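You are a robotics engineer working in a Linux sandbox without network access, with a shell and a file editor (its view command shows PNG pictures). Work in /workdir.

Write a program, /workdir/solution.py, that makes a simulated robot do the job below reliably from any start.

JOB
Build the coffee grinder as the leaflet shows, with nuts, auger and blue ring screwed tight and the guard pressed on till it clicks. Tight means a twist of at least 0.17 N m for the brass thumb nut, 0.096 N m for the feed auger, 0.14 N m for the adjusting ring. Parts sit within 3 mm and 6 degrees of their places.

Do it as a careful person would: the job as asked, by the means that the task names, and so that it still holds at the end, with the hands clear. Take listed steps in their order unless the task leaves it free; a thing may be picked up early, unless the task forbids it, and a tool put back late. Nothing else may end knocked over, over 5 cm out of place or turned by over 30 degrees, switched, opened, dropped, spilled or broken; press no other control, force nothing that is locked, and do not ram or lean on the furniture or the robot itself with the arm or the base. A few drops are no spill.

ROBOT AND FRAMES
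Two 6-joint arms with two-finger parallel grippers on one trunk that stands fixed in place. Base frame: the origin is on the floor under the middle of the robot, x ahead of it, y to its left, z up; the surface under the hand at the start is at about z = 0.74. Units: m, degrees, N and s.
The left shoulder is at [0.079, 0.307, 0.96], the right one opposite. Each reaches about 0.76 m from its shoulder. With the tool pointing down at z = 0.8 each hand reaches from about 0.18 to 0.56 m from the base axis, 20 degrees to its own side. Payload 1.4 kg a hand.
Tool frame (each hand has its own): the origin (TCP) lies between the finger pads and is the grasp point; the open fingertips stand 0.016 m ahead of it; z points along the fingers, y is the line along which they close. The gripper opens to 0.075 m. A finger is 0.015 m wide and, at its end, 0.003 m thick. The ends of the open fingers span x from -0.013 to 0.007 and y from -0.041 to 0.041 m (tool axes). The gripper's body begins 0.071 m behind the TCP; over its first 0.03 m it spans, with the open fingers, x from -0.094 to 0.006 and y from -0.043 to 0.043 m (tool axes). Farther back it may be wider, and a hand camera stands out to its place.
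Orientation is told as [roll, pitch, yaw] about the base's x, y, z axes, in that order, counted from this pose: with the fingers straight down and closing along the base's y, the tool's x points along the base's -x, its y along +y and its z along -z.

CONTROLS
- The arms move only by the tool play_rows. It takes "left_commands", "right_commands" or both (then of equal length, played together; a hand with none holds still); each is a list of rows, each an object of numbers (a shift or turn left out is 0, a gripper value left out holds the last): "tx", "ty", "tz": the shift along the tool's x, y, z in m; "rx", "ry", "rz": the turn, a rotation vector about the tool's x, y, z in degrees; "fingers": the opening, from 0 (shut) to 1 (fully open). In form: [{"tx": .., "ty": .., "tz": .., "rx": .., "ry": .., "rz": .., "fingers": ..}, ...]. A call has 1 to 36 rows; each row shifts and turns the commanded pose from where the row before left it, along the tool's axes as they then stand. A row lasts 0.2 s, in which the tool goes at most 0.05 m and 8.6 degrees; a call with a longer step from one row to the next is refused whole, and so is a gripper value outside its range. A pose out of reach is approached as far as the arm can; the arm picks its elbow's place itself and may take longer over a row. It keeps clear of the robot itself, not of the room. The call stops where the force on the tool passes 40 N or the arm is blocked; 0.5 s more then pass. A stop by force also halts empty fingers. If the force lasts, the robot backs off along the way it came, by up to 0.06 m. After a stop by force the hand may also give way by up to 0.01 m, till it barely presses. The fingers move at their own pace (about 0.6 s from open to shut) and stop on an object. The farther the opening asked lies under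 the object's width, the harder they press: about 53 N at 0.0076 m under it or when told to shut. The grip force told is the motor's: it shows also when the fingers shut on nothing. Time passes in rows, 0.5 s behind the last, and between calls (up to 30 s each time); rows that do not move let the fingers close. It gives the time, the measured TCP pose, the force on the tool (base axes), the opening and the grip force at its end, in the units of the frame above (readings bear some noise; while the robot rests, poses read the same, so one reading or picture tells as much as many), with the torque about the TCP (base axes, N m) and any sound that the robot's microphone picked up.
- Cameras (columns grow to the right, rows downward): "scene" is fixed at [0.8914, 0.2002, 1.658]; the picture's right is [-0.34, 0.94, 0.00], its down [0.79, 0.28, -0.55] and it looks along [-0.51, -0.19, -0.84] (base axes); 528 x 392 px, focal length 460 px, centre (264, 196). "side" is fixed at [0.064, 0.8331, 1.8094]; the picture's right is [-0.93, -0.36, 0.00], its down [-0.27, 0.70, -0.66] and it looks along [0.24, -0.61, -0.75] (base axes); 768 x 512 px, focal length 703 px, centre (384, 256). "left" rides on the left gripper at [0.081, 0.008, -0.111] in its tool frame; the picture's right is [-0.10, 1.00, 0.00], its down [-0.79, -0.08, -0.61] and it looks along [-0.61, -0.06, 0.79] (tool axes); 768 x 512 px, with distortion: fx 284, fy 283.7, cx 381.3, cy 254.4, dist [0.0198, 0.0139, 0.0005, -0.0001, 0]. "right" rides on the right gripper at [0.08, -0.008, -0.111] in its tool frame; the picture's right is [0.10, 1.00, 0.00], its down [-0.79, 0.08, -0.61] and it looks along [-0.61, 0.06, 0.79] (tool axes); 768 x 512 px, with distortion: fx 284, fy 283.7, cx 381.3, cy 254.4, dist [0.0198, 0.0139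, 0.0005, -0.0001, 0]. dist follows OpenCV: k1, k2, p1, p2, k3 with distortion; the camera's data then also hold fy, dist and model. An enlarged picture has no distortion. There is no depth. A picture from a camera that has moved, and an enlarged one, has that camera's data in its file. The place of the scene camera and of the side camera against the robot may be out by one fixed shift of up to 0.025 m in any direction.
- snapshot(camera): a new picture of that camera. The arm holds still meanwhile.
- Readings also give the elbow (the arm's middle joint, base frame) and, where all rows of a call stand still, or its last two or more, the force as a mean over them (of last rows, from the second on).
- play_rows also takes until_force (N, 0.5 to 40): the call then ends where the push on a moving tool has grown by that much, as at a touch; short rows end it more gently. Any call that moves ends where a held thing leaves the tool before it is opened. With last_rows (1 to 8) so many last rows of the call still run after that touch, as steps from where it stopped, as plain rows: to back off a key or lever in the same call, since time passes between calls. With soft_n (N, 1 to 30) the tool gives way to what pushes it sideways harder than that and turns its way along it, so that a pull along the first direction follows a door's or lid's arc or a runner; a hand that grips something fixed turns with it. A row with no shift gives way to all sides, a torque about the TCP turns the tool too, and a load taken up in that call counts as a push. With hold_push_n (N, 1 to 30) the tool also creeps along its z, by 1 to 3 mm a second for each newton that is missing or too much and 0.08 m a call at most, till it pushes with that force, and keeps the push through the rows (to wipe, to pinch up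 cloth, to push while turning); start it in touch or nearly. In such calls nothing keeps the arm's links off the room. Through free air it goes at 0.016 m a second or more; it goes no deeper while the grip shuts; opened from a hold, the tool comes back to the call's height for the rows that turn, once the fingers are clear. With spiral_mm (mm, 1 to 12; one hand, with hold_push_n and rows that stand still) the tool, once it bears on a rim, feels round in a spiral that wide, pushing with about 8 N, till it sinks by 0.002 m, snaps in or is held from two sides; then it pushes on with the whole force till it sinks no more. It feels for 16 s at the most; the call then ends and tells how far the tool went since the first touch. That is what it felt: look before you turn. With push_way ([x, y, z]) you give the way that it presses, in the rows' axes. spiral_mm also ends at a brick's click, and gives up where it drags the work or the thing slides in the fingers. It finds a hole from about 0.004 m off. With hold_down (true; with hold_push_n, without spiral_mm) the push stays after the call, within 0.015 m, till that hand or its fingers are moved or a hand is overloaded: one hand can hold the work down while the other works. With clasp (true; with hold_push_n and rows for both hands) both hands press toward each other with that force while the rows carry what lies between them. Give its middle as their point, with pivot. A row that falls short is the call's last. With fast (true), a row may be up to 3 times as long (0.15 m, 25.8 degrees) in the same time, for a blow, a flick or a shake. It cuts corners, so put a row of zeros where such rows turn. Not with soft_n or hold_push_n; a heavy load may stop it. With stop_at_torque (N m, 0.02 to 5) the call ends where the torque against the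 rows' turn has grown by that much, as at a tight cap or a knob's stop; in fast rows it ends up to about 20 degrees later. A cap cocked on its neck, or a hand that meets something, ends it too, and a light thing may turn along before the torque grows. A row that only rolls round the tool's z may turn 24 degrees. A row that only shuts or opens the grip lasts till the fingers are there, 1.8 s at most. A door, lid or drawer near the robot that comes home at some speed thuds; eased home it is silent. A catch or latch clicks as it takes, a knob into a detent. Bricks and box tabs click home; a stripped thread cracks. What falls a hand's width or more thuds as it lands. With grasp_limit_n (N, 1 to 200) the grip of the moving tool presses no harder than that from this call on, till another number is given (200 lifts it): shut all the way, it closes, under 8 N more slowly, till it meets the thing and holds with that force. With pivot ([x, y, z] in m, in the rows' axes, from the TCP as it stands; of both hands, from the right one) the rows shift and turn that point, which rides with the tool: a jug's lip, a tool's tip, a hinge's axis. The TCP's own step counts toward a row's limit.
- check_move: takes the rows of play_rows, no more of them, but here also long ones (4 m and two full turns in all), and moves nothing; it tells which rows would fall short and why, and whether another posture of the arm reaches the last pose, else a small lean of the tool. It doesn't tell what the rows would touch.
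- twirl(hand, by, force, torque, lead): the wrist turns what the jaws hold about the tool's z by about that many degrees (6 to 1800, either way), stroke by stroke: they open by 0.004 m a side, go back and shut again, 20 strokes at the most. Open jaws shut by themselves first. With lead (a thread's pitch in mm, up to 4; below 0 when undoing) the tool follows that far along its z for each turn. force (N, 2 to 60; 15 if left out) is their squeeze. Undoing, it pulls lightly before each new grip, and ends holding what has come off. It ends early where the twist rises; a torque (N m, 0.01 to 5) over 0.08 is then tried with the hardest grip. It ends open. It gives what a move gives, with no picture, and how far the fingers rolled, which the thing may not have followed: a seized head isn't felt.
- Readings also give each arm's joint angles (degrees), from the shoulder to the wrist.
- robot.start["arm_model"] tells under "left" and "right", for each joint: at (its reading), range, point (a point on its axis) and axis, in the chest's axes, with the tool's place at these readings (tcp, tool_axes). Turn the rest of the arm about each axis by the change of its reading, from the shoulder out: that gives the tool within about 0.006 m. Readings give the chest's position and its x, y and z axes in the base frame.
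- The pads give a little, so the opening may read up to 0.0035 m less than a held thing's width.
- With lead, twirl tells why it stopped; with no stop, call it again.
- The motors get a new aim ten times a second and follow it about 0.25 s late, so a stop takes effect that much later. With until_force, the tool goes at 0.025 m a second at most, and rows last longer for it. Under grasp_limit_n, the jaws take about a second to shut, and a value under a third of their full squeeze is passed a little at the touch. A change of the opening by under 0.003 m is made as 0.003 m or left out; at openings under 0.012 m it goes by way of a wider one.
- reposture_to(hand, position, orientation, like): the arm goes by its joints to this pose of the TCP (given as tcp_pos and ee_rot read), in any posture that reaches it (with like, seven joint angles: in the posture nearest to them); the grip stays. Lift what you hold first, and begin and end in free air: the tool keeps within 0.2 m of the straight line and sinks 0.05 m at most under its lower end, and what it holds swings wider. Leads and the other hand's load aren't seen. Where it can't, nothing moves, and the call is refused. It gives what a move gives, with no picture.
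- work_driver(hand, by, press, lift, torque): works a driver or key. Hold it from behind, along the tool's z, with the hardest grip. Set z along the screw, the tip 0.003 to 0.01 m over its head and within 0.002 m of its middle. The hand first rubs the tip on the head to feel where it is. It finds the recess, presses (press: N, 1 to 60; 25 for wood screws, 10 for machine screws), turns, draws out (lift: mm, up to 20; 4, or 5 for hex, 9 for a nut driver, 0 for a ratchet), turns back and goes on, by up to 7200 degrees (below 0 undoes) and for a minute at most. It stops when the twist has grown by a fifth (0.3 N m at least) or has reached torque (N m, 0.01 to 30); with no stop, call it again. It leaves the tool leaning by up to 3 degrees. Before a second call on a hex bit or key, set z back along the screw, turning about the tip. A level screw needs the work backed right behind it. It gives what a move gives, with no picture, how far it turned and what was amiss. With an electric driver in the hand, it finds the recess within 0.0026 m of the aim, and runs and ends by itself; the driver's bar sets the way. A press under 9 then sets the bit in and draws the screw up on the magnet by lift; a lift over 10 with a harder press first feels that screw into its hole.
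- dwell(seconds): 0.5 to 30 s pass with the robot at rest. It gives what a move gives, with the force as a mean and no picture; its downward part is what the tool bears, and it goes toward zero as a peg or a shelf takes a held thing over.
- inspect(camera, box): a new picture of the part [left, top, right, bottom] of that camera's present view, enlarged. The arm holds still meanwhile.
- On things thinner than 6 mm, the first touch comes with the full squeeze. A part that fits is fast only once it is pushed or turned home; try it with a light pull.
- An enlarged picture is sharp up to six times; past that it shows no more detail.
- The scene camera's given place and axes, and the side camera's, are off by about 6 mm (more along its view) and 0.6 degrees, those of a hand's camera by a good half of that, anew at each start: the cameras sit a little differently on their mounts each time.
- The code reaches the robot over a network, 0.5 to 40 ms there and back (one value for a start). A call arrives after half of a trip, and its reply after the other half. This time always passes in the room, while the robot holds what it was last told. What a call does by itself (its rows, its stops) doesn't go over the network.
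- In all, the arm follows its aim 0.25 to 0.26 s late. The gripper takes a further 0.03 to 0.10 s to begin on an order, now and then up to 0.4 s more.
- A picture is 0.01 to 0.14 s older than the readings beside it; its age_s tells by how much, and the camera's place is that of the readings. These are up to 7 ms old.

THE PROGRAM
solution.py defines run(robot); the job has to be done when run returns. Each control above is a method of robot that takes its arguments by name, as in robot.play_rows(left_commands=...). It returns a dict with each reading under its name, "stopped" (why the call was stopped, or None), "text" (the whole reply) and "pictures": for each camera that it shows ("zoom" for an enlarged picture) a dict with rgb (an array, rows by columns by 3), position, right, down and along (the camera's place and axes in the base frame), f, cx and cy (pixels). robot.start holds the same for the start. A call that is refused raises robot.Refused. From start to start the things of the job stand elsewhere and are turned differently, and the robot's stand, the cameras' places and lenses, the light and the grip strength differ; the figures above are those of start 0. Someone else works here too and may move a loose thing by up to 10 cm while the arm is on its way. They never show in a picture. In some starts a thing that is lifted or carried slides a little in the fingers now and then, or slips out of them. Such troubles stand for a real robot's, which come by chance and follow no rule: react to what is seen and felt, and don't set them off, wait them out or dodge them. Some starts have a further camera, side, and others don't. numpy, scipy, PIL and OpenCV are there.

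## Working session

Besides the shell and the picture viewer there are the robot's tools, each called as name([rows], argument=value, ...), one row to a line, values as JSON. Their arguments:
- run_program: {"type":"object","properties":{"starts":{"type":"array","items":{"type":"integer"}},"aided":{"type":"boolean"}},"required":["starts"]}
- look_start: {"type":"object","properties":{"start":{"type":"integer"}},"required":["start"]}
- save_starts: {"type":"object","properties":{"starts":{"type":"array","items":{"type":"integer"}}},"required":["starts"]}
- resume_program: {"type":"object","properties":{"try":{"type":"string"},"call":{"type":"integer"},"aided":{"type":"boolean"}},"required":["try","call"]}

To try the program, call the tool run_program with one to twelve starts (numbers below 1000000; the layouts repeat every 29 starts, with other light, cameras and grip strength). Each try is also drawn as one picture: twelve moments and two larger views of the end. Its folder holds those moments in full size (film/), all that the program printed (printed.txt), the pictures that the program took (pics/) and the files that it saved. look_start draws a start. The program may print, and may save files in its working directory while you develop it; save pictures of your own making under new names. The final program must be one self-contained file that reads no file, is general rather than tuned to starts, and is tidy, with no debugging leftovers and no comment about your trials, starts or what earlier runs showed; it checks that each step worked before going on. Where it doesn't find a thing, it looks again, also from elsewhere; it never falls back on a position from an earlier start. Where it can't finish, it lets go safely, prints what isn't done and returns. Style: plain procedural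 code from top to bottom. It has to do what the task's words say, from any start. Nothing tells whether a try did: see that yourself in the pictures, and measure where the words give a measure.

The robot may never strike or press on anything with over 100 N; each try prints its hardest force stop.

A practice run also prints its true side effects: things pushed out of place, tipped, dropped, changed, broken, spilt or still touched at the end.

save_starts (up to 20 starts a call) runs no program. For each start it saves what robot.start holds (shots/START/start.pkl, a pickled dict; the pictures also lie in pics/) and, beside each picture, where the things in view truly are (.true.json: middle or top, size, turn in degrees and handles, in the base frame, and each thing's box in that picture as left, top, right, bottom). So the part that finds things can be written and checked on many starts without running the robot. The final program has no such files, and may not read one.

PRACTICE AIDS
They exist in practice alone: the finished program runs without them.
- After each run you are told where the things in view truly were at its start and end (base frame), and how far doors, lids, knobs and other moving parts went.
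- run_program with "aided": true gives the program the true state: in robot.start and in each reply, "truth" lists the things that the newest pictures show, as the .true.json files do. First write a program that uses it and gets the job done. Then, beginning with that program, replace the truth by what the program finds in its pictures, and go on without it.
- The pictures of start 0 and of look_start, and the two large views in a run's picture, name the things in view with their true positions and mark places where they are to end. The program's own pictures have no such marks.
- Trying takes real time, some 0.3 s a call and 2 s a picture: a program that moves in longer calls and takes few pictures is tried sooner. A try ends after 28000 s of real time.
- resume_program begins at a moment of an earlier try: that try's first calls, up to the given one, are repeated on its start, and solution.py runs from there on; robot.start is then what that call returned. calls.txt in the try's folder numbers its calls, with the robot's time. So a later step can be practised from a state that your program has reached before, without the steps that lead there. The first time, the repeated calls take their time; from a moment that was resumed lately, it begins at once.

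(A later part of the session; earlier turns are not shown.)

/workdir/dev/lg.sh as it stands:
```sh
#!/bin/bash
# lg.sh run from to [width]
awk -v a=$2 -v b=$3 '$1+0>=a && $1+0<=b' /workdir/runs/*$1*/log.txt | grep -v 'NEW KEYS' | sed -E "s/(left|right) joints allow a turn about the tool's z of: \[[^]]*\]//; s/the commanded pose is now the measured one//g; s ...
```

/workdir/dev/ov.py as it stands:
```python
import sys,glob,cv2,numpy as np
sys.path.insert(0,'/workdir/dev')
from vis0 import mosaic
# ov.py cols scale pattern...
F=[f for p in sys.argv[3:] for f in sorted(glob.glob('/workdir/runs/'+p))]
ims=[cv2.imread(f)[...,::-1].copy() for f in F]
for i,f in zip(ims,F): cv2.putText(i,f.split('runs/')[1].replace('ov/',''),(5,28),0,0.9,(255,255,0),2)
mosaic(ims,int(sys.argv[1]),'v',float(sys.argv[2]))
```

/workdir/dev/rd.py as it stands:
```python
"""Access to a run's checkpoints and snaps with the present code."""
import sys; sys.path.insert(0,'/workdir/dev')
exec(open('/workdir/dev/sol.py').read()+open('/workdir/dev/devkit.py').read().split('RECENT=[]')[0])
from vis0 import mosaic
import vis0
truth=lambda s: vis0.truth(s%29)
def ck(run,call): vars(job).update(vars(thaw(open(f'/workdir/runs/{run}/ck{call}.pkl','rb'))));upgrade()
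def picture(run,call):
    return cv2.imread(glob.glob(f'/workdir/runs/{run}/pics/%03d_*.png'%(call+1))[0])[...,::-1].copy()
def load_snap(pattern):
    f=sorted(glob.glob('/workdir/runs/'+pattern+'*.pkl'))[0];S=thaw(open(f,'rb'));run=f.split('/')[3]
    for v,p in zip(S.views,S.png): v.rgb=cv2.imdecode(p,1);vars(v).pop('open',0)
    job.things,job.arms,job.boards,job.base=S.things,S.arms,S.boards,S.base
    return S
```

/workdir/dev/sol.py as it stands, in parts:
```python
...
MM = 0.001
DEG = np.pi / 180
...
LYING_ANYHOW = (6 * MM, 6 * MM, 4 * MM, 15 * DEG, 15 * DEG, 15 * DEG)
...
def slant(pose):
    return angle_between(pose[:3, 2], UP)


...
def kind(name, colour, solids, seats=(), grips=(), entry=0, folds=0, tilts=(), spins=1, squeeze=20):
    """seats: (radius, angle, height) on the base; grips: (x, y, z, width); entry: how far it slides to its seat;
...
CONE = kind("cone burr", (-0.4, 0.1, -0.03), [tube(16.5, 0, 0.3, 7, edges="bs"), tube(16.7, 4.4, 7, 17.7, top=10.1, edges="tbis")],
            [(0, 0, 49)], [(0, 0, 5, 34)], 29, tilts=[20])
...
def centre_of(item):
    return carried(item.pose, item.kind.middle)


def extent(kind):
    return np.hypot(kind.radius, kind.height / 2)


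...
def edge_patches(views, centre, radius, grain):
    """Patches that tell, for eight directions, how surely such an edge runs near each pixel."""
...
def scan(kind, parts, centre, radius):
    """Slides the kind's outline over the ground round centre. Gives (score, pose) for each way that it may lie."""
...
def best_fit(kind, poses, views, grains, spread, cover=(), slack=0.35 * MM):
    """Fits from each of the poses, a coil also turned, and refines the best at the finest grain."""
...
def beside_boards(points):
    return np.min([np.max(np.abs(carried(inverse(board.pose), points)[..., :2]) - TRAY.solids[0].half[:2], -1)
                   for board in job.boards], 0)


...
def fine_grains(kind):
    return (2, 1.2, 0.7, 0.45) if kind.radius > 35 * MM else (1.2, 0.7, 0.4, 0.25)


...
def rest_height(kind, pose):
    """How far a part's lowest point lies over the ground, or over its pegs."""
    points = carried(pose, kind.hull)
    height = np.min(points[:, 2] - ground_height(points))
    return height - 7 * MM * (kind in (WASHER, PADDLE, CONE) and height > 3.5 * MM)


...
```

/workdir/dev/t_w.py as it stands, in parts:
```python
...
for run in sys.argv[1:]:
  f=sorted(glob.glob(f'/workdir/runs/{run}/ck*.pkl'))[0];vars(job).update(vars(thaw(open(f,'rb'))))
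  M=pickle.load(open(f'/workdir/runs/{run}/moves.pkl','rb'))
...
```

View /workdir/pics/v.png

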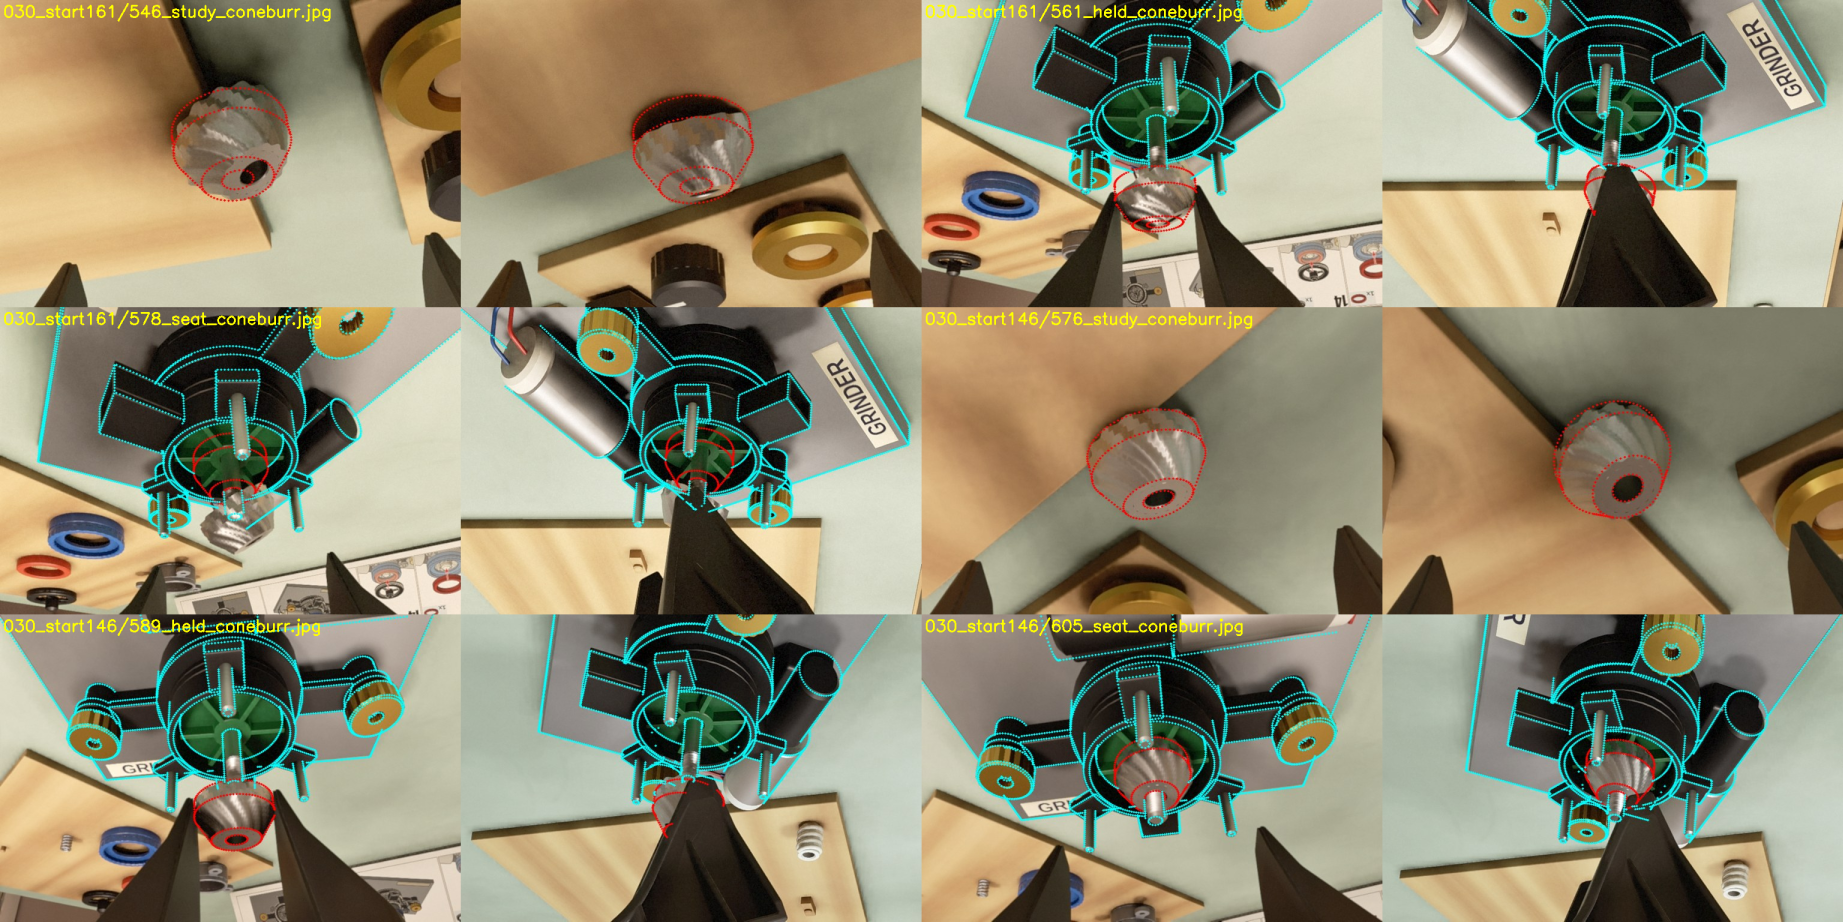

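```bash
cd /workdir; dev/lg.sh 030_start161 540 640 190; cat src/42_find.py
```

```text
542 seated paddle wheel h 0.5 sc 0.60 [0.61 0.63] [-0.1 0.1 0.5] tilt 1.2 spin -0.0 
542 CHECKPOINT paddle wheel cpu 100
546 study cone burr 0.31 moved [-0.4 1.3 0.3] at [597.2 511.9 755.6] tilt 5
546 take cone burr l c4.6 [l26 r-3 y10]->[l29 r0 y2] stop 0 w34 g[ 2. 0 15.] to [410 112 802]
552 settle 1 moves from [2. 1. 1.7] to 0.3 [0.1 0.2 0.9] [ 0.08 -0.2 -0.13]
556 settle 3 moves from [-2.2 -0.8 -5. ] to 2.6 [-2.3 -0.9 -3. ] [-0.45 0.83 0.06]
557 shut F [0.5 0.8 2.1] T [-0.03 0.01 0 ] open 33.0 grip 18
561 held 0.29 views [0.63 0.66] grasp change [1. 0.3 0.4] [ 0.76 5.2 -1.09] base [-0.6 0.6 0 ] tilt 0.1 spin 0.2
569 settle 8 moves from [ 7.7 -2.2 -2.5] to 1.2 [ 0.1 -0.2 0.9] [-1.68 -4.2 1.73]
571 sink 11.1 went [-0.9 1.4 -8.6] F [-1.7 0.4 0.5] T [ 0.02 -0.02 -0.03] open 31.8 grip 18
571 entered True [ 0.8 0.5 24.5] entry 29.0
574 let go at z 63.8 F [-3.9 2.8 10.4] T [ 0.04 0 -0.03] open 31.6 grip 17
578 seated cone burr h -0.4 sc 0.29 [0.62 0.66] [-0.1 0 -0.4] tilt 0.5 spin -0.0 
578 CHECKPOINT cone burr cpu 104
582 study feed auger 0.57 moved [ 0.1 0.8 0 ] at [342.5 475.4 752.2] tilt 0
582 take feed auger l c1.0 [l4 r0 y6]->[l4 r0 y2] stop 0 w18 g[ 1. 0 21.] to [414 110 828]
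590 settle 3 moves from [-2.7 -1.9 -2.2] to 0.9 [ 1. -0.2 2.3] [ 0.17 -0.07 -0.1 ]
593 settle 2 moves from [1.4 0.3 1.4] to 0.3 [ 0.3 -0.1 0.3] [-0.04 0.3 -0.35]
594 shut F [0.4 0.6 0.1] T [ 0.02 -0.01 -0.01] open 17.4 grip 20
599 held 0.63 views [0.67 0.65] grasp change [0 0.3 1.5] [-0.14 0.96 0.13] base [-0.3 -0.5 -0.6] tilt 0.0 spin -0.2
607 settle 8 moves from [ 1.4 -1.9 -4.8] to 1.1 [ 0.8 0 0.8] [ -1.82 -0.65 -11.99]
609 sink 11.2 went [ -1.5 1.3 -10.9] F [0.2 0.4 3.3] T [-0.08 0.04 -0.01] open 17.3 grip 18
612 held 0.58 views [0.68 0.59] grasp change [-0.7 -0.3 0.5] [ 1.06 -1.92 -0.75] base [ 0.7 0.7 -0.6] tilt 0.3 spin 0.2
612 entered True [-0.4 0.3 4.1] entry 10.7
615 let go at z 71.5 F [ 3.8 -1.3 0 ] T [-0.04 0.03 0 ] open 17.0 grip 17
619 seated feed auger h 3.7 sc 0.52 [0.62 0.64] [0 -0.1 3.7] tilt 0.8 spin 0.2 
619 screw feed auger l run 210 lean 0
625 seated feed auger h 3.8 sc 0.61 [0.65 0.66] [0 0 3.8] tilt 0.4 spin 71.5 
626 settle 0 moves from [0.8 0.3 0.6] to 0.5 [0.8 0.3 0.6] [-0.01 -0.18 0.02]
627 shut F [-0.7 -0.5 1.9] T [-0.01 -0.02 -0.01] open 17.5 grip 13
631 settle 1 moves from [-0.7 0.9 -1.5] to 0.5 [-0.1 -0.4 -0.6] [-1.48 0.58 0.92]
632 shut F [-1. 0.2 0 ] T [0.03 0.03 0.03] open 18.1 grip 11
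635 settle 0 moves from [-1.1 1.4 -0.7] to 0.9 [-1.1 1.4 -0.7] [-0.18 0.25 -0.05]
636 shut F [ 1.1 0.2 -0.7] T [-0.05 0.03 -0.04] open 17.0 grip 13
637 !! stopped in row 7 (left hand): the torque grew by the amount asked; stopped in row 7 (left hand): the torque grew by the amount asked; 
639 stroke True F [-0.1 -0.9 -0.7] T [-0.01 -0.06 -0.04] open 17.0 grip 13 -30

# ---------------------------------------------------------------- finding things

def thing(kind, pose):
    return Record(kind=kind, pose=pose, seat=None, refused=[], score=0.0, rating=0.0)


def parts_of(kind):
    return [item for item in job.things if item.kind is kind]


def built():
    return [item for item in job.things if item.seat is not None]


def loose():
    return [item for item in job.things if item.seat is None]


def move_base(pose):
    for item in built():
        item.pose = pose @ item.seat


def centre_of(item):
    return carried(item.pose, item.kind.middle)


def extent(kind):
    return np.hypot(kind.radius, kind.height / 2)


def ground_height(points):
    """The height of the table, the boards or the base's plate under points, with the boards' edges smoothed."""
    flat = np.asarray(points) * [1, 1, 0] + UP * (TABLE + BOARD) / 2
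    inside = [np.min(TRAY.solids[0].half[:2] - np.abs(carried(inverse(board.pose), flat)[..., :2]), -1)
              for board in job.boards]
    on_plate = np.all(np.abs(carried(inverse(job.base.pose), flat)[..., :2]) < BASE.solids[0].half[:2], -1)
    on_board = np.clip(0.5 + np.max(inside + [flat[..., 0] * 0 - 1], 0) / (12 * MM), 0, 1)
    return TABLE + np.maximum((BOARD - TABLE) * on_board, 12 * MM * on_plate)


def open_pixels(view):
    if not hasattr(view, "open"):
        view.open = 1 - cv2.dilate(hand_shadow(view, view), np.ones((7, 7), np.uint8))
    return view.open


def steepest(views, points, count, values):
    """For each point, what values(view) holds at it in the views that look down on it best."""
    costs, found = [], []
    for view in views:
        pixels, way = pixels_of(view, points), points - view.pose[:3, 3]
        seen = (sample(open_pixels(view), pixels) > 0) & (way @ view.pose[:3, 2] > 0)
        costs.append(np.where(seen, dot(way, way) / np.abs(way[..., 2]), np.inf).astype(np.float32))
        found.append(sample(values(view), pixels) * seen[..., None])
    return np.take_along_axis(np.array(found), np.argsort(costs, 0)[:count, ..., None], 0)


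def views_on(views, point, radius, count):
    """The views that show the surroundings of a point best."""
    ring = point + np.array([level(angle) for angle in np.arange(8) * np.pi / 4] + [UP * 0]) * radius
    costs = []
    for view in views:
        way = point - view.pose[:3, 3]
        seen = np.mean(sample(open_pixels(view), pixels_of(view, ring)[None]) > 0) * (way @ view.pose[:3, 2] > 0)
        costs.append(dot(way, way) / abs(way[2]) / max(seen, 1e-3) ** 2)
    return [views[k] for k in np.argsort(costs)[:count] if costs[k] < 2]


def grid(low, high, step, height):
    x, y = np.meshgrid(np.arange(low[0], high[0], step), np.arange(low[1], high[1], step), indexing="ij")
    return np.dstack([x, y, x * 0 + height])


def tint(rgb):
    """Brightness, and red and blue against green, as logarithms."""
    return cv2.transform(cv2.log(rgb + np.float32(12)), np.array([[0, 1, 0], [1, -1, 0], [0, -1, 1.0]]))


def map_ground(views):
    """Learns each camera's colour of the table, and finds the table's outline, the two boards and what stands beside them."""
    cells = grid((0.14, -0.62), (0.84, 0.72), 4 * MM, BOARD)
    for arm in job.arms:
        colours = tint(steepest([view for view in views if view.arm is arm], cells, 1, lambda view: view.rgb)[0])
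        colours = colours[(colours[..., 0] > 4.3) & (np.abs(cells[..., 1] - arm.side * 0.2) < 0.3)]
        arm.table = np.median(colours[colours[:, 1] < np.percentile(colours[:, 1], 10) + 0.12], 0)
    colours = steepest(views, cells, 1, lambda view: tint(view.rgb) - view.arm.table)[0]
    green = np.float32((np.abs(colours[..., 1]) < 0.1) & (np.abs(colours[..., 2]) < 0.15) & (colours[..., 0] > -1))
    wood = np.float32((colours[..., 1] > 0.12) & (colours[..., 2] < -0.12))
    shape, scores = grid((-0.2, -0.2), (0.2, 0.2), 4 * MM, 0) + [2 * MM, 2 * MM, 0], []
    yaws = np.arange(-30, 31, 2) * DEG
    for yaw in yaws:
        out = np.max(np.abs(shape @ turn(UP * yaw))[..., :2] - TRAY.solids[0].half[:2], -1)
        inner, outer = np.float32((out < 0) & (out > -0.04)), np.float32((out > 0) & (out < 0.025))
        scores.append(cv2.filter2D(wood, -1, inner / inner.sum()) + cv2.filter2D(green, -1, outer / outer.sum()))
    scores, job.boards = np.array(scores), []
    for _ in range(2):
        k, i, j = np.unravel_index(scores.argmax(), scores.shape)
        scores[:, :, np.abs(cells[0, :, 1] - cells[i, j, 1]) < 0.3] = 0
        pose = frame(turn(UP * yaws[k]), [*cells[i, j, :2], TABLE])
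        found = fit(TRAY.solids, pose, views_on(views, pose[:3, 3], 0.12, 6), 0.22, (3, 1.5), LYING_FLAT)
        job.boards.append(thing(TRAY, found.pose))
    job.boards.sort(key=lambda board: board.pose[1, 3])
    bare = cv2.morphologyEx(np.uint8(green + (ground_height(cells) > TABLE) > 0), cv2.MORPH_OPEN, np.ones((4, 4)))
    border = max(cv2.findContours(bare, cv2.RETR_EXTERNAL, cv2.CHAIN_APPROX_SIMPLE)[0], key=cv2.contourArea)
    job.cells, job.table = cells, cv2.fillConvexPoly(0 * bare, cv2.convexHull(border), 1)
    foreign = cv2.morphologyEx(np.uint8((job.table > bare) & ~between_boards(cells)), cv2.MORPH_OPEN, np.ones((11, 11)))
    job.foreign = (foreign > 0) & (beside_boards(cells) > 0.02)
    depth = cv2.distanceTransform(foreign, cv2.DIST_L2, 5) * 4 * MM
    job.clutter = (cells + UP * np.minimum(depth - 5 * MM, 22 * MM)[..., None])[job.foreign]


def looks(view):
    """For each pixel: its tint against the table's, and how much more than plain ground or a straight edge it shows."""
    xx, xy, yy = cv2.split(cv2.GaussianBlur(slopes_of(view.rgb), (0, 0), 4))
    corners = np.sqrt(np.maximum((xx + yy) / 2 - cv2.magnitude((xx - yy) / 2, xy), 0))
    return np.dstack([tint(view.rgb) - view.arm.table, corners])


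def chart(views, low, high):
    """What the pictures agree on, over the ground between two corners."""
    cells = grid(low, high, 3 * MM, 0)
    cells[..., 2] = ground_height(cells)
    values = np.median(steepest(views, cells + UP * 7 * MM, 3, looks), 0)
    return Record(cells=cells, colour=values[..., :3], busy=np.minimum(values[..., 3], 0.04), views=views)


def colour_gap(kind, colour):
    return (((colour - kind.colour) / [0.4, 0.13, 0.17]) ** 2).sum(-1)


def likely_spots(kind, ground, allowed, count):
    blur = np.clip(0.6 * kind.radius, 4 * MM, 25 * MM) / (3 * MM)
    alike = np.float32(np.exp(-0.5 * colour_gap(kind, ground.colour)) * allowed)
    likely = cv2.GaussianBlur(alike, (0, 0), blur) * cv2.GaussianBlur(np.float32(ground.busy * allowed), (0, 0), blur) ** 2
    peaks = (likely == cv2.dilate(likely, np.ones((7, 7)))) & (likely > 0.01 * likely.max())
    return ground.cells[peaks][np.argsort(-likely[peaks])[:count]]


def resting_turns(kind):
    steps = {0: 1, 1: 40, 3: 12}[kind.folds]
    turns = [turn(UP * k * 2 * np.pi / steps / max(kind.folds, 1)) for k in range(steps)]
    for tilt in kind.tilts:
        steps = int(16 * np.sin(tilt * DEG) ** 0.7) or 1
        turns += [turn(level(k * 2 * np.pi / steps) * tilt * DEG) for k in range(steps)]
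    return turns


def rough_outline(kind, eye, spacing):
    """The outline as from about that direction, kept for further use."""
    rise = round(angle_between(eye, UP) / (8 * DEG))
    side = round(heading(eye) / (30 * DEG)) % 12 if kind.folds else 0
    if (rise, side, spacing) not in kind.outlines:
        eye_at = kind.middle + turn(UP * side * 30 * DEG) @ turn([0, rise * 8 * DEG, 0]) @ UP * 0.28
        kind.outlines[rise, side, spacing] = np.array(outline(kind.solids, eye_at, spacing))
    return kind.outlines[rise, side, spacing] @ turn(UP * (0 if kind.folds else -heading(eye)))


def edge_patches(views, centre, radius, grain):
    """Patches that tell, for eight directions, how surely such an edge runs near each pixel."""
    parts = [part for part in (patch(view, centre, radius, grain) for view in views) if part]
    for part in parts:
        maps = []
        for angle in np.arange(8) * np.pi / 8:
            strength = edge_strength(part.slopes, np.float32(np.cos(angle)), np.float32(np.sin(angle)))
            clear = cv2.dilate(strength ** 2 / (strength ** 2 + 0.03 ** 2), np.ones((2, 2)))
            clear = cv2.GaussianBlur(clear, (0, 0), 0.8) - 0.5 * cv2.GaussianBlur(clear, (0, 0), 5)
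            maps.append(np.where(part.free > 0, clear, np.float32(0.05)))
        part.maps, part.grain = np.array(maps), grain
    return parts


def agreement(part, points, ways, moves):
    """How well edges lie on those of a patch, for each of some shifts in pixels."""
    pixels, normals = projected_edges(part, points, ways)
    bins = np.int32(np.rint(np.arctan2(normals[:, 1], normals[:, 0]) / (np.pi / 8))) % 8
    strides = [1, part.free.shape[1]]
    spots = np.int32(np.rint(pixels)) @ strides + bins * part.free.size
    return part.maps.take(spots[:, None] + moves @ strides, mode="clip").mean(0)


def scan(kind, parts, centre, radius):
    """Slides the kind's outline over the ground round centre. Gives (score, pose) for each way that it may lie."""
    if not parts:
        return []
    places = grid(centre - radius, centre + radius + 1e-6, 1.5 * parts[0].grain, 0).reshape(-1, 3)
    places[:, 2] = TABLE if kind.name == BASE.name else ground_height(places)
    places = np.concatenate([places + UP * rise * MM for rise in ((0, 7) if kind in (WASHER, PADDLE, CONE) else (0,))])
    moves = [np.int32(np.rint(pixels_of(part, places + kind.middle) - pixels_of(part, centre + kind.middle)))
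             for part in parts]
    found = []
    for rotation in resting_turns(kind):
        origin = -(kind.hull @ rotation[2]).min() * UP - (rotation @ kind.middle) * [1, 1, 0]
        pose, total = frame(rotation, centre + origin), 0
        for part, move in zip(parts, moves):
            eye = carried(inverse(pose), part.pose[:3, 3]) - kind.middle
            points, ways = rough_outline(kind, eye, max(2 * MM, round(kind.radius / 6, 3)))
            total = total + agreement(part, carried(pose, points), ways @ rotation.T, move)
        found.append((total.max() / len(parts), frame(rotation, places[total.argmax()] + origin)))
    return sorted(found, key=lambda pair: -pair[0])


def slid(solids, pose, view, centre, radius, reach, cover=()):
    """The pose shifted across the line of sight to where a picture bears it out best."""
    grain = reach / 12
    for part in edge_patches([view], centre, radius + reach, grain):
        points, ways = outline(solids, carried(inverse(pose), view.pose[:3, 3]), 4 * grain, placed(cover, inverse(pose)))
        points, ways = carried(pose, points), ways @ pose[:3, :3].T
        seen = sample(part.free, pixels_of(part, points)[None])[0] > 0 if len(points) else []
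        if np.any(seen):
            moves = np.mgrid[-12:13, -12:13].reshape(2, -1).T
            move = moves[np.argmax(agreement(part, points[seen], ways[seen], moves) - 2e-4 * dot(moves, moves))]
            depth = (centre - view.pose[:3, 3]) @ view.pose[:3, 2]
            return shifted(pose, view.pose[:3, :2] @ move * depth / part.f)
    return pose


def colour_of(kind, pose, views):
    """A part's brightness, redness and blueness against those of the table."""
    inside = (kind.hull[::3] + kind.hull[::3][::-1] * 0.1) / 1.1
    inside = carried(pose, inside[clearance(kind.solids, inside) < 0])
    colours = []
    for view in views:
        pixels = pixels_of(view, inside)[None]
        colours.append((tint(sample(view.rgb, pixels)) - view.arm.table)[sample(open_pixels(view), pixels) > 0])
    return np.median(np.concatenate(colours + [np.zeros((1, 3))]), 0)


def rating(kind, found, views):
    """How well a fit's edges and colour bear the kind out."""
    return found.score - min(0.025 * colour_gap(kind, colour_of(kind, found.pose, views)), 0.3)


def best_fit(kind, poses, views, grains, spread, cover=(), slack=0.35 * MM):
    """Fits from each of the poses, a coil also turned, and refines the best at the finest grain."""
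    radius = extent(kind) + kind.height / 2
    starts = [pose @ frame(turn(UP * spin)) for pose in poses for spin in kind.spins]
    if len(starts) == 1:
        return fit(kind.solids, starts[0], views, radius, grains, spread, cover, slack)
    best = max((fit(kind.solids, pose, views, radius, grains[:-1], spread, cover, slack) for pose in starts),
               key=lambda guess: guess.score)
    return fit(kind.solids, best.pose, views, radius, grains[-2:], spread, cover, slack, best.shifts)


def refit(kind, pose, views, grains):
    return best_fit(kind, [pose], views, grains, LYING_ANYHOW if kind.tilts else LYING_FLAT)


def guesses(kind, views, spots, count):
    """Fits of the kind near the spots, the best first."""
    reach, scans = min(0.7 * kind.radius, 20 * MM) + 6 * MM, []
    grain = np.clip(kind.radius / 25, 1.2 * MM, 2.4 * MM)
    for spot in spots:
        near = views_on(views, spot, kind.radius, 4)
        for score, pose in scan(kind, edge_patches(near, spot, reach + extent(kind), grain), spot, reach)[:1]:
            scans.append((rating(kind, Record(score=score, pose=pose), near), pose, near))
    found = []
    for _, pose, near in sorted(scans, key=lambda entry: -entry[0])[:count]:
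        found.append(refit(kind, pose, near, (grain / MM, grain / MM / 1.5)))
        found[-1].rating = rating(kind, found[-1], near)
    return sorted(found, key=lambda guess: -guess.rating)


def covered(item, points, margin):
    """Whether the ground at the points lies under a thing or close to it."""
    if item.kind.folds:
        solids = placed(item.kind.solids, item.pose)
        gaps = [clearance(solids, points + UP * rise * MM) for rise in (2, 15, 23)]
        return (np.min(gaps, 0) < margin) | (flat_length(points - item.pose[:3, 3]) < 25 * MM)
    return flat_length(points - centre_of(item)) < item.kind.radius + margin


def beside_boards(points):
    return np.min([np.max(np.abs(carried(inverse(board.pose), points)[..., :2]) - TRAY.solids[0].half[:2], -1)
                   for board in job.boards], 0)


def between_boards(points):
    right, left = [board.pose[:3, 3] for board in job.boards]
    return (dot(points - right, left - right) > 0) & (dot(points - left, left - right) < 0)


def find_base(views, spots, reach):
    """Finds the base, with what is built on it, round some spots."""
    whole = kind(BASE.name, BASE.colour, [solid for item in built() for solid in placed(item.kind.solids, item.seat)], folds=1)
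    scans = []
    for spot in spots:
        scans += scan(whole, edge_patches(views_on(views, spot, 0.06, 4), spot, 0.125 + reach, 3 * MM), spot, reach)[:3]
    found = [fit(whole.solids, frame(pose[:3, :3], [*pose[:2, 3], TABLE]), views_on(views, pose[:3, 3], 0.06, 4), 0.16, (3, 2), LYING_FLAT)
             for _, pose in sorted(scans, key=lambda pair: -pair[0])[:5]]
    if not found:
        raise Failed("the base isn't found")
    move_base(max(found, key=lambda guess: guess.score).pose)
    job.base_lost = False


def find_parts(views, kinds):
    """Looks for the parts that are missing: on and round the boards, and round the places where any were lost."""
    ground = chart(views, (0.16, -0.6), (0.8, 0.68))
    off = np.abs(ground.cells - np.mean([board.pose[:3, 3] for board in job.boards], 0))
    allowed = (beside_boards(ground.cells) < 0.05) | ((off[..., 0] < 0.19) & (off[..., 1] < 0.2))
    possible = (job.table > job.foreign)[cell_of(ground.cells)]
    for item in job.things:
        allowed &= ~covered(item, ground.cells, 4 * MM)
        possible &= ~covered(item, ground.cells, 1 * MM)
    rests = [centre_of(item) for item in job.fittings if item.kind is REST]
    for kind in kinds:
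        lost = [centre_of(item) for item in job.lost if item.kind is kind]
        area = np.any([flat_length(ground.cells - centre) < 0.07 * (1 + len(lost)) for centre in lost] + [allowed], 0) & possible
        wanted = len(kind.seats) - len(parts_of(kind))
        spots = likely_spots(kind, ground, area, int(np.clip(0.3 / kind.radius, 6, 18)) + 4 * len(lost)) if wanted else []
        found = guesses(kind, views, spots, wanted + 2 + len(lost))
        for guess in found:
            guess.rating -= 0.08 * (kind is SPRING and slant(guess.pose) > 45 * DEG)
            guess.rating -= 0.12 * sum(flat_length(carried(guess.pose, kind.middle) - centre) < 12 * MM for centre in lost + rests)
        for guess in sorted(found, key=lambda guess: -guess.rating):
            item = thing(kind, guess.pose)
            under = np.array([*centre_of(item)[:2], max(ground_height(centre_of(item)) + 1 * MM, BOARD)])
            if wanted and not any(covered(other, under, 2 * MM) for other in job.things):
                job.things.append(item)
                item.rating = guess.rating
                allowed &= ~covered(item, ground.cells, 4 * MM)
                wanted -= 1


def landmarks(item, views):
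    """The middle of a thing that lies flat, put at its true height, and the rays on which the pictures show it."""
    kind, radius = item.kind, extent(item.kind) + item.kind.height / 2
    near = [view for view in views_on(views, centre_of(item), kind.radius / 2, 9) if norm(view.pose[:3, 3] - centre_of(item)) < 0.42]
    found = fit(kind.solids, item.pose, near, radius, (1.2, 0.8), LYING_FLAT, slack=0.8 * MM)
    point, sightings = carried(found.pose, kind.middle), []
    for k, shift in found.shifts.items():
        view = near[k]
        part = patch(view, found.pose[:3, 3], radius, 0.7 * MM)
        part.shift = shift
        own = fit_level(kind.solids, found.pose, [part], 0.7 * MM, [1e-6] * 6, slack=2 * MM, windows=(1.5, 1, 1))
        if own.score > 0.4 and own.count > 30:
            ray = (point - view.pose[:3, 3]) @ view.pose[:3, :3] + [*own.shifts[0], 0]
            sightings.append(([other is view for other in views].index(True), unit(ray)))
    foot = TABLE if kind is BASE else ground_height(point) + (7 * MM if kind in (WASHER, PADDLE) else 0)
    return [(np.array([*point[:2], foot + kind.height / 2]), sightings)] if len(sightings) > 2 else []


def recalibrate(views, pairs):
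    """Takes the things found so far as landmarks, and finds them again with the better geometry."""
    marks = [mark for item in job.things if slant(item.pose) < 4 * DEG
             and (item is job.base or beside_boards(centre_of(item)) < 0) for mark in landmarks(item, views)]
    items = job.boards + job.things
    nearest = [views_on(views, centre_of(item), item.kind.radius / 2, 5) for item in items]
    before = [[inverse(view.pose) @ item.pose for view in near] for item, near in zip(items, nearest)]
    calibrate(views, pairs, marks)
    for item, near, poses in zip(items, nearest, before):
        place = np.mean([(view.pose @ pose)[:3, 3] for view, pose in zip(near, poses)], 0)
        if slant(item.pose) < 4 * DEG:
            place[2] = TABLE if item.kind in (BASE, TRAY) else ground_height(place) + 7 * MM * (item.kind in (WASHER, PADDLE))
            item.pose = frame(turn(UP * heading(item.pose[:, 0])), place)
        item.pose = refit(item.kind, frame(item.pose[:3, :3], place), near, (2.5, 1.5, 1)).pose
```

```bash
cd /workdir/dev; cat t_rc2.py; cat > t_cone.py <<'E'
from rd import *
ims=[]
for f in sorted(glob.glob('/workdir/runs/030_*/ov/*study_coneburr.pkl'))+sorted(glob.glob('/workdir/runs/029_*/ov/*study_coneburr.pkl')):
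    run=f.split('/')[3];S=load_snap(f[14:-4]);item=S.item;views=S.views;kind=CONE
    ck(run,sorted(int(x.split('ck')[-1][:-4]) for x in glob.glob(f'/workdir/runs/{run}/ck*.pkl'))[0]);S=load_snap(f[14:-4]);item=S.item;views=S.views
    centre=centre_of(item);grains=fine_grains(kind)
    scans = scan(kind, edge_patches(views, centre, extent(kind) + 10 * MM, grains[1] * MM), centre, 8 * MM)
    res=[]
    for sc,pose in scans:
        b=best_fit(kind,[pose],views,grains,LYING_ANYHOW,slack=0.7*MM);res.append((round(b.score,2),round(sc,2),int(slant(pose)/DEG),int(slant(b.pose)/DEG),int(rest_height(kind,b.pose)/MM)))
    s=int(run.split('start')[1]);tr=[t['tilt'] for t in truth(s) if t['name']==kind.name]
    print(run,f.split('/')[-1][:4],'true',tr,'had %.2f t%d edge %.0f'%(item.score,slant(item.pose)/DEG,beside_boards(centre)/MM),'best',max(res),'first',res[:4])
E
python3 t_cone.py 2>&1 | sed 's/np.float64//g; s/np.float32//g' | cut -c1-250
```

```text
exec(open('t_sp.py').read().split("if __name__")[0])
print(NUT.hull[:,2].mean(),AUGER.hull[:,2].mean())
_b=bore_shade;_a=at_rest;LOG=[]
def bore_shade(k,p,v): s=_b(k,p,v);LOG[[i for i,l in enumerate(LOG) if l[0] is p][0]].append(s);return s
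def at_rest(k,f,v): o=_a(k,f,v);LOG.append([o.pose,o.score]);return o
cols=[];n=0
for f in sorted(glob.glob('/workdir/runs/02[589]_*/ov/*_study_*%s.pkl'%sys.argv[1])):
    S=load_snap(f[14:-4]);it=S.item;k=it.kind
    if it.score<0.47: continue
    p0=it.pose.copy();LOG.clear();recognise(it,S.views);m=[l[1]+l[2] for l in LOG];n+=1
    changed=angle_between(p0[:3,2],it.pose[:3,2])>25*DEG
    if changed or abs(m[0]-m[1])<0.12:
        print(f.split('/')[3][2:].replace('_start','/'),f.split('/')[-1].split('_')[0],'t%.0f>%.0f'%(slant(p0)/DEG,slant(it.pose)/DEG),'CHANGED'*int(changed),*['t%.0f %.2f%+.2f'%(slant(l[0])/DEG,l[1],l[2]) for l in LOG])
        cols.append(np.vstack([draw2(v,s,[(255,0,0)],centre_of(it),110,1) for v in S.views for s in ([],[placed(k.solids,it.pose)])]))
print(n);cv2.imwrite('/workdir/pics/v%s.png'%sys.argv[1][0],np.hstack(cols[:12])[...,::-1])
030_start145 519_ true [0] had 0.51 t0 edge -13 best ((0.53), (0.5), 0, 0, 0) first [((0.53), (0.5), 0, 0, 0), ((0.24), (0.41), 19, 20, 0), ((0.27), (0.41), 20, 15, 2), ((0.28), (0.39), 20, 17, -1)]
030_start146 576_ true [18] had 0.49 t17 edge 12 best ((0.48), (0.47), 20, 17, 1) first [((0.48), (0.47), 20, 17, 1), ((0.48), (0.46), 19, 17, 1), ((0.25), (0.42), 0, 9, -5), ((0.26), (0.41), 19, 21, -5)]
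030_start147 578_ true [19] had 0.56 t19 edge 10 best ((0.56), (0.57), 20, 19, 0) first [((0.56), (0.57), 20, 19, 0), ((0.33), (0.46), 19, 18, -1), ((0.56), (0.46), 20, 19, 0), ((0.32), (0.45), 0, 2, -1)]
030_start148 565_ true [0] had 0.56 t0 edge -19 best ((0.56), (0.52), 0, 0, 1) first [((0.56), (0.52), 0, 0, 1), ((0.26), (0.41), 20, 26, -1), ((0.32), (0.4), 19, 19, -1), ((0.24), (0.4), 20, 21, -2)]
030_start151 548_ true [18] had 0.50 t17 edge 13 best ((0.5), (0.42), 19, 17, -1) first [((0.5), (0.42), 19, 17, -1), ((0.34), (0.42), 0, 8, -2), ((0.5), (0.41), 20, 17, -1), ((0.29), (0.39), 20, 17, -7)]
030_start152 562_ true [0] had 0.52 t0 edge -6 best ((0.53), (0.49), 0, 0, 0) first [((0.53), (0.49), 0, 0, 0), ((0.22), (0.35), 20, 23, -2), ((0.29), (0.35), 19, 10, 1), ((0.21), (0.34), 19, 20, 0)]
030_start154 070_ true [19] had 0.51 t19 edge 10 best ((0.51), (0.5), 20, 19, 1) first [((0.51), (0.5), 20, 19, 1), ((0.49), (0.45), 20, 19, 1), ((0.39), (0.43), 0, 13, 1), ((0.51), (0.43), 19, 19, 1)]
030_start154 577_ true [19] had 0.53 t0 edge -26 best ((0.53), (0.57), 0, 0, 0) first [((0.53), (0.57), 0, 0, 0), ((0.31), (0.4), 20, 16, -1), ((0.24), (0.39), 20, 8, 0), ((0.3), (0.38), 19, 16, -1)]
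030_start158 571_ true [0] had 0.51 t0 edge -7 best ((0.5), (0.54), 0, 0, 0) first [((0.5), (0.54), 0, 0, 0), ((0.28), (0.39), 20, 15, 0), ((0.47), (0.38), 20, 2, 0), ((0.25), (0.38), 20, 25, 0)]
030_start161 546_ true [27] had 0.33 t5 edge 3 best ((0.57), (0.42), 19, 26, 1) first [((0.31), (0.46), 20, 23, -5), ((0.3), (0.45), 19, 15, -4), ((0.32), (0.45), 20, 25, -7), ((0.31), (0.43), 20, 22, -5)]
030_start167 783_ true [18] had 0.51 t18 edge 12 best ((0.49), (0.56), 20, 18, 2) first [((0.49), (0.56), 20, 18, 2), ((0.48), (0.5), 19, 18, 1), ((0.49), (0.47), 20, 17, 1), ((0.46), (0.46), 0, 14, 2)]
030_start169 529_ true [17] had 0.15 t26 edge 18 best ((0.17), (0.26), 19, 14, -3) first [((0.14), (0.27), 0, 6, -4), ((0.17), (0.26), 19, 14, -3), ((0.14), (0.25), 20, 13, 2), ((0.17), (0.24), 20, 14, 2)]
030_start170 534_ true [0] had 0.49 t0 edge -46 best ((0.5), (0.5), 0, 1, 1) first [((0.5), (0.5), 0, 1, 1), ((0.27), (0.46), 20, 18, 0), ((0.3), (0.45), 20, 11, -2), ((0.26), (0.45), 19, 23, 0)]
029_start121 499_ true [0] had 0.50 t0 edge -6 best ((0.51), (0.5), 0, 1, 0) first [((0.51), (0.5), 0, 1, 0), ((0.51), (0.42), 19, 1, 0), ((0.29), (0.41), 20, 19, -1), ((0.29), (0.41), 20, 16, -3)]
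029_start127 543_ true [20] had 0.55 t21 edge 8 best ((0.55), (0.46), 20, 21, -1) first [((0.55), (0.46), 20, 21, -1), ((0.29), (0.43), 0, 1, -1), ((0.27), (0.42), 20, 18, -3), ((0.54), (0.41), 19, 20, 0)]
029_start131 539_ true [17] had 0.48 t17 edge 10 best ((0.48), (0.5), 20, 17, 1) first [((0.48), (0.5), 20, 17, 1), ((0.46), (0.47), 19, 16, 0), ((0.36), (0.44), 20, 11, 0), ((0.38), (0.44), 20, 13, 0)]
029_start133 538_ true [0] had 0.48 t0 edge -10 best ((0.5), (0.53), 0, 1, 0) first [((0.5), (0.53), 0, 1, 0), ((0.29), (0.37), 20, 26, 0), ((0.24), (0.36), 20, 18, 1), ((0.25), (0.36), 19, 15, 1)]
029_start134 602_ true [0] had 0.51 t0 edge -17 best ((0.51), (0.49), 0, 0, 1) first [((0.51), (0.49), 0, 0, 1), ((0.29), (0.42), 20, 18, 0), ((0.23), (0.41), 20, 23, 0), ((0.29), (0.4), 19, 17, 0)]
029_start136 543_ true [18] had 0.50 t17 edge 11 best ((0.5), (0.56), 20, 17, 1) first [((0.5), (0.56), 20, 17, 1), ((0.49), (0.51), 19, 17, 1), ((0.29), (0.46), 0, 8, -4), ((0.38), (0.46), 20, 10, 0)]
029_start136 567_ true [18] had 0.51 t0 edge 51 best ((0.52), (0.57), 0, 1, 0) first [((0.52), (0.57), 0, 1, 0), ((0.38), (0.42), 20, 4, -3), ((0.3), (0.41), 20, 21, -1), ((0.32), (0.41), 20, 19, 0)]
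029_start139 533_ true [0] had 0.54 t0 edge -18 best ((0.54), (0.55), 0, 0, 1) first [((0.54), (0.55), 0, 0, 1), ((0.24), (0.41), 19, 22, -1), ((0.34), (0.4), 19, 14, -1), ((0.29), (0.37), 20, 13, 0)]
029_start142 505_ true [24] had 0.50 t22 edge 6 best ((0.5), (0.53), 20, 22, 0) first [((0.5), (0.53), 20, 22, 0), ((0.5), (0.49), 19, 22, 0), ((0.32), (0.45), 0, 5, -7), ((0.33), (0.44), 20, 18, 0)]
029_start142 529_ true [24] had 0.24 t24 edge 83 best ((0.13), (0.16), 19, 21, -1) first [((0.12), (0.29), 20, 23, -1), ((0.12), (0.22), 19, 21, 0), ((0.11), (0.18), 20, 17, -1), ((0.1), (0.17), 20, 17, 0)]
029_start142 575_ true [24] had 0.44 t0 edge 140 best ((0.47), (0.52), 0, 1, 0) first [((0.47), (0.52), 0, 1, 0), ((0.28), (0.43), 20, 19, -1), ((0.28), (0.43), 20, 18, 0), ((0.31), (0.41), 19, 11, 0)]
029_start143 543_ true [0] had 0.54 t0 edge -17 best ((0.54), (0.56), 0, 0, 0) first [((0.54), (0.56), 0, 0, 0), ((0.23), (0.32), 20, 19, 0), ((0.24), (0.32), 20, 18, 0), ((0.23), (0.32), 19, 27, -3)]
029_start144 572_ true [0] had 0.52 t0 edge -46 best ((0.52), (0.53), 0, 0, 0) first [((0.52), (0.53), 0, 0, 0), ((0.35), (0.44), 20, 7, -2), ((0.27), (0.44), 20, 22, 0), ((0.52), (0.43), 19, 0, 0)]
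029_start95 541_ true [0] had 0.52 t0 edge -3 best ((0.53), (0.48), 0, 0, 0) first [((0.53), (0.48), 0, 0, 0), ((0.53), (0.4), 19, 1, 0), ((0.53), (0.4), 20, 1, 0), ((0.52), (0.39), 20, 1, 0)]
```

```bash
cd /workdir; rm -f pics/v.png; python3 dev/ov.py 1 1.0 '030_start161/ov/578_*.jpg' '030_start161/ov/599_*.jpg'
```

```text
(no output)
```

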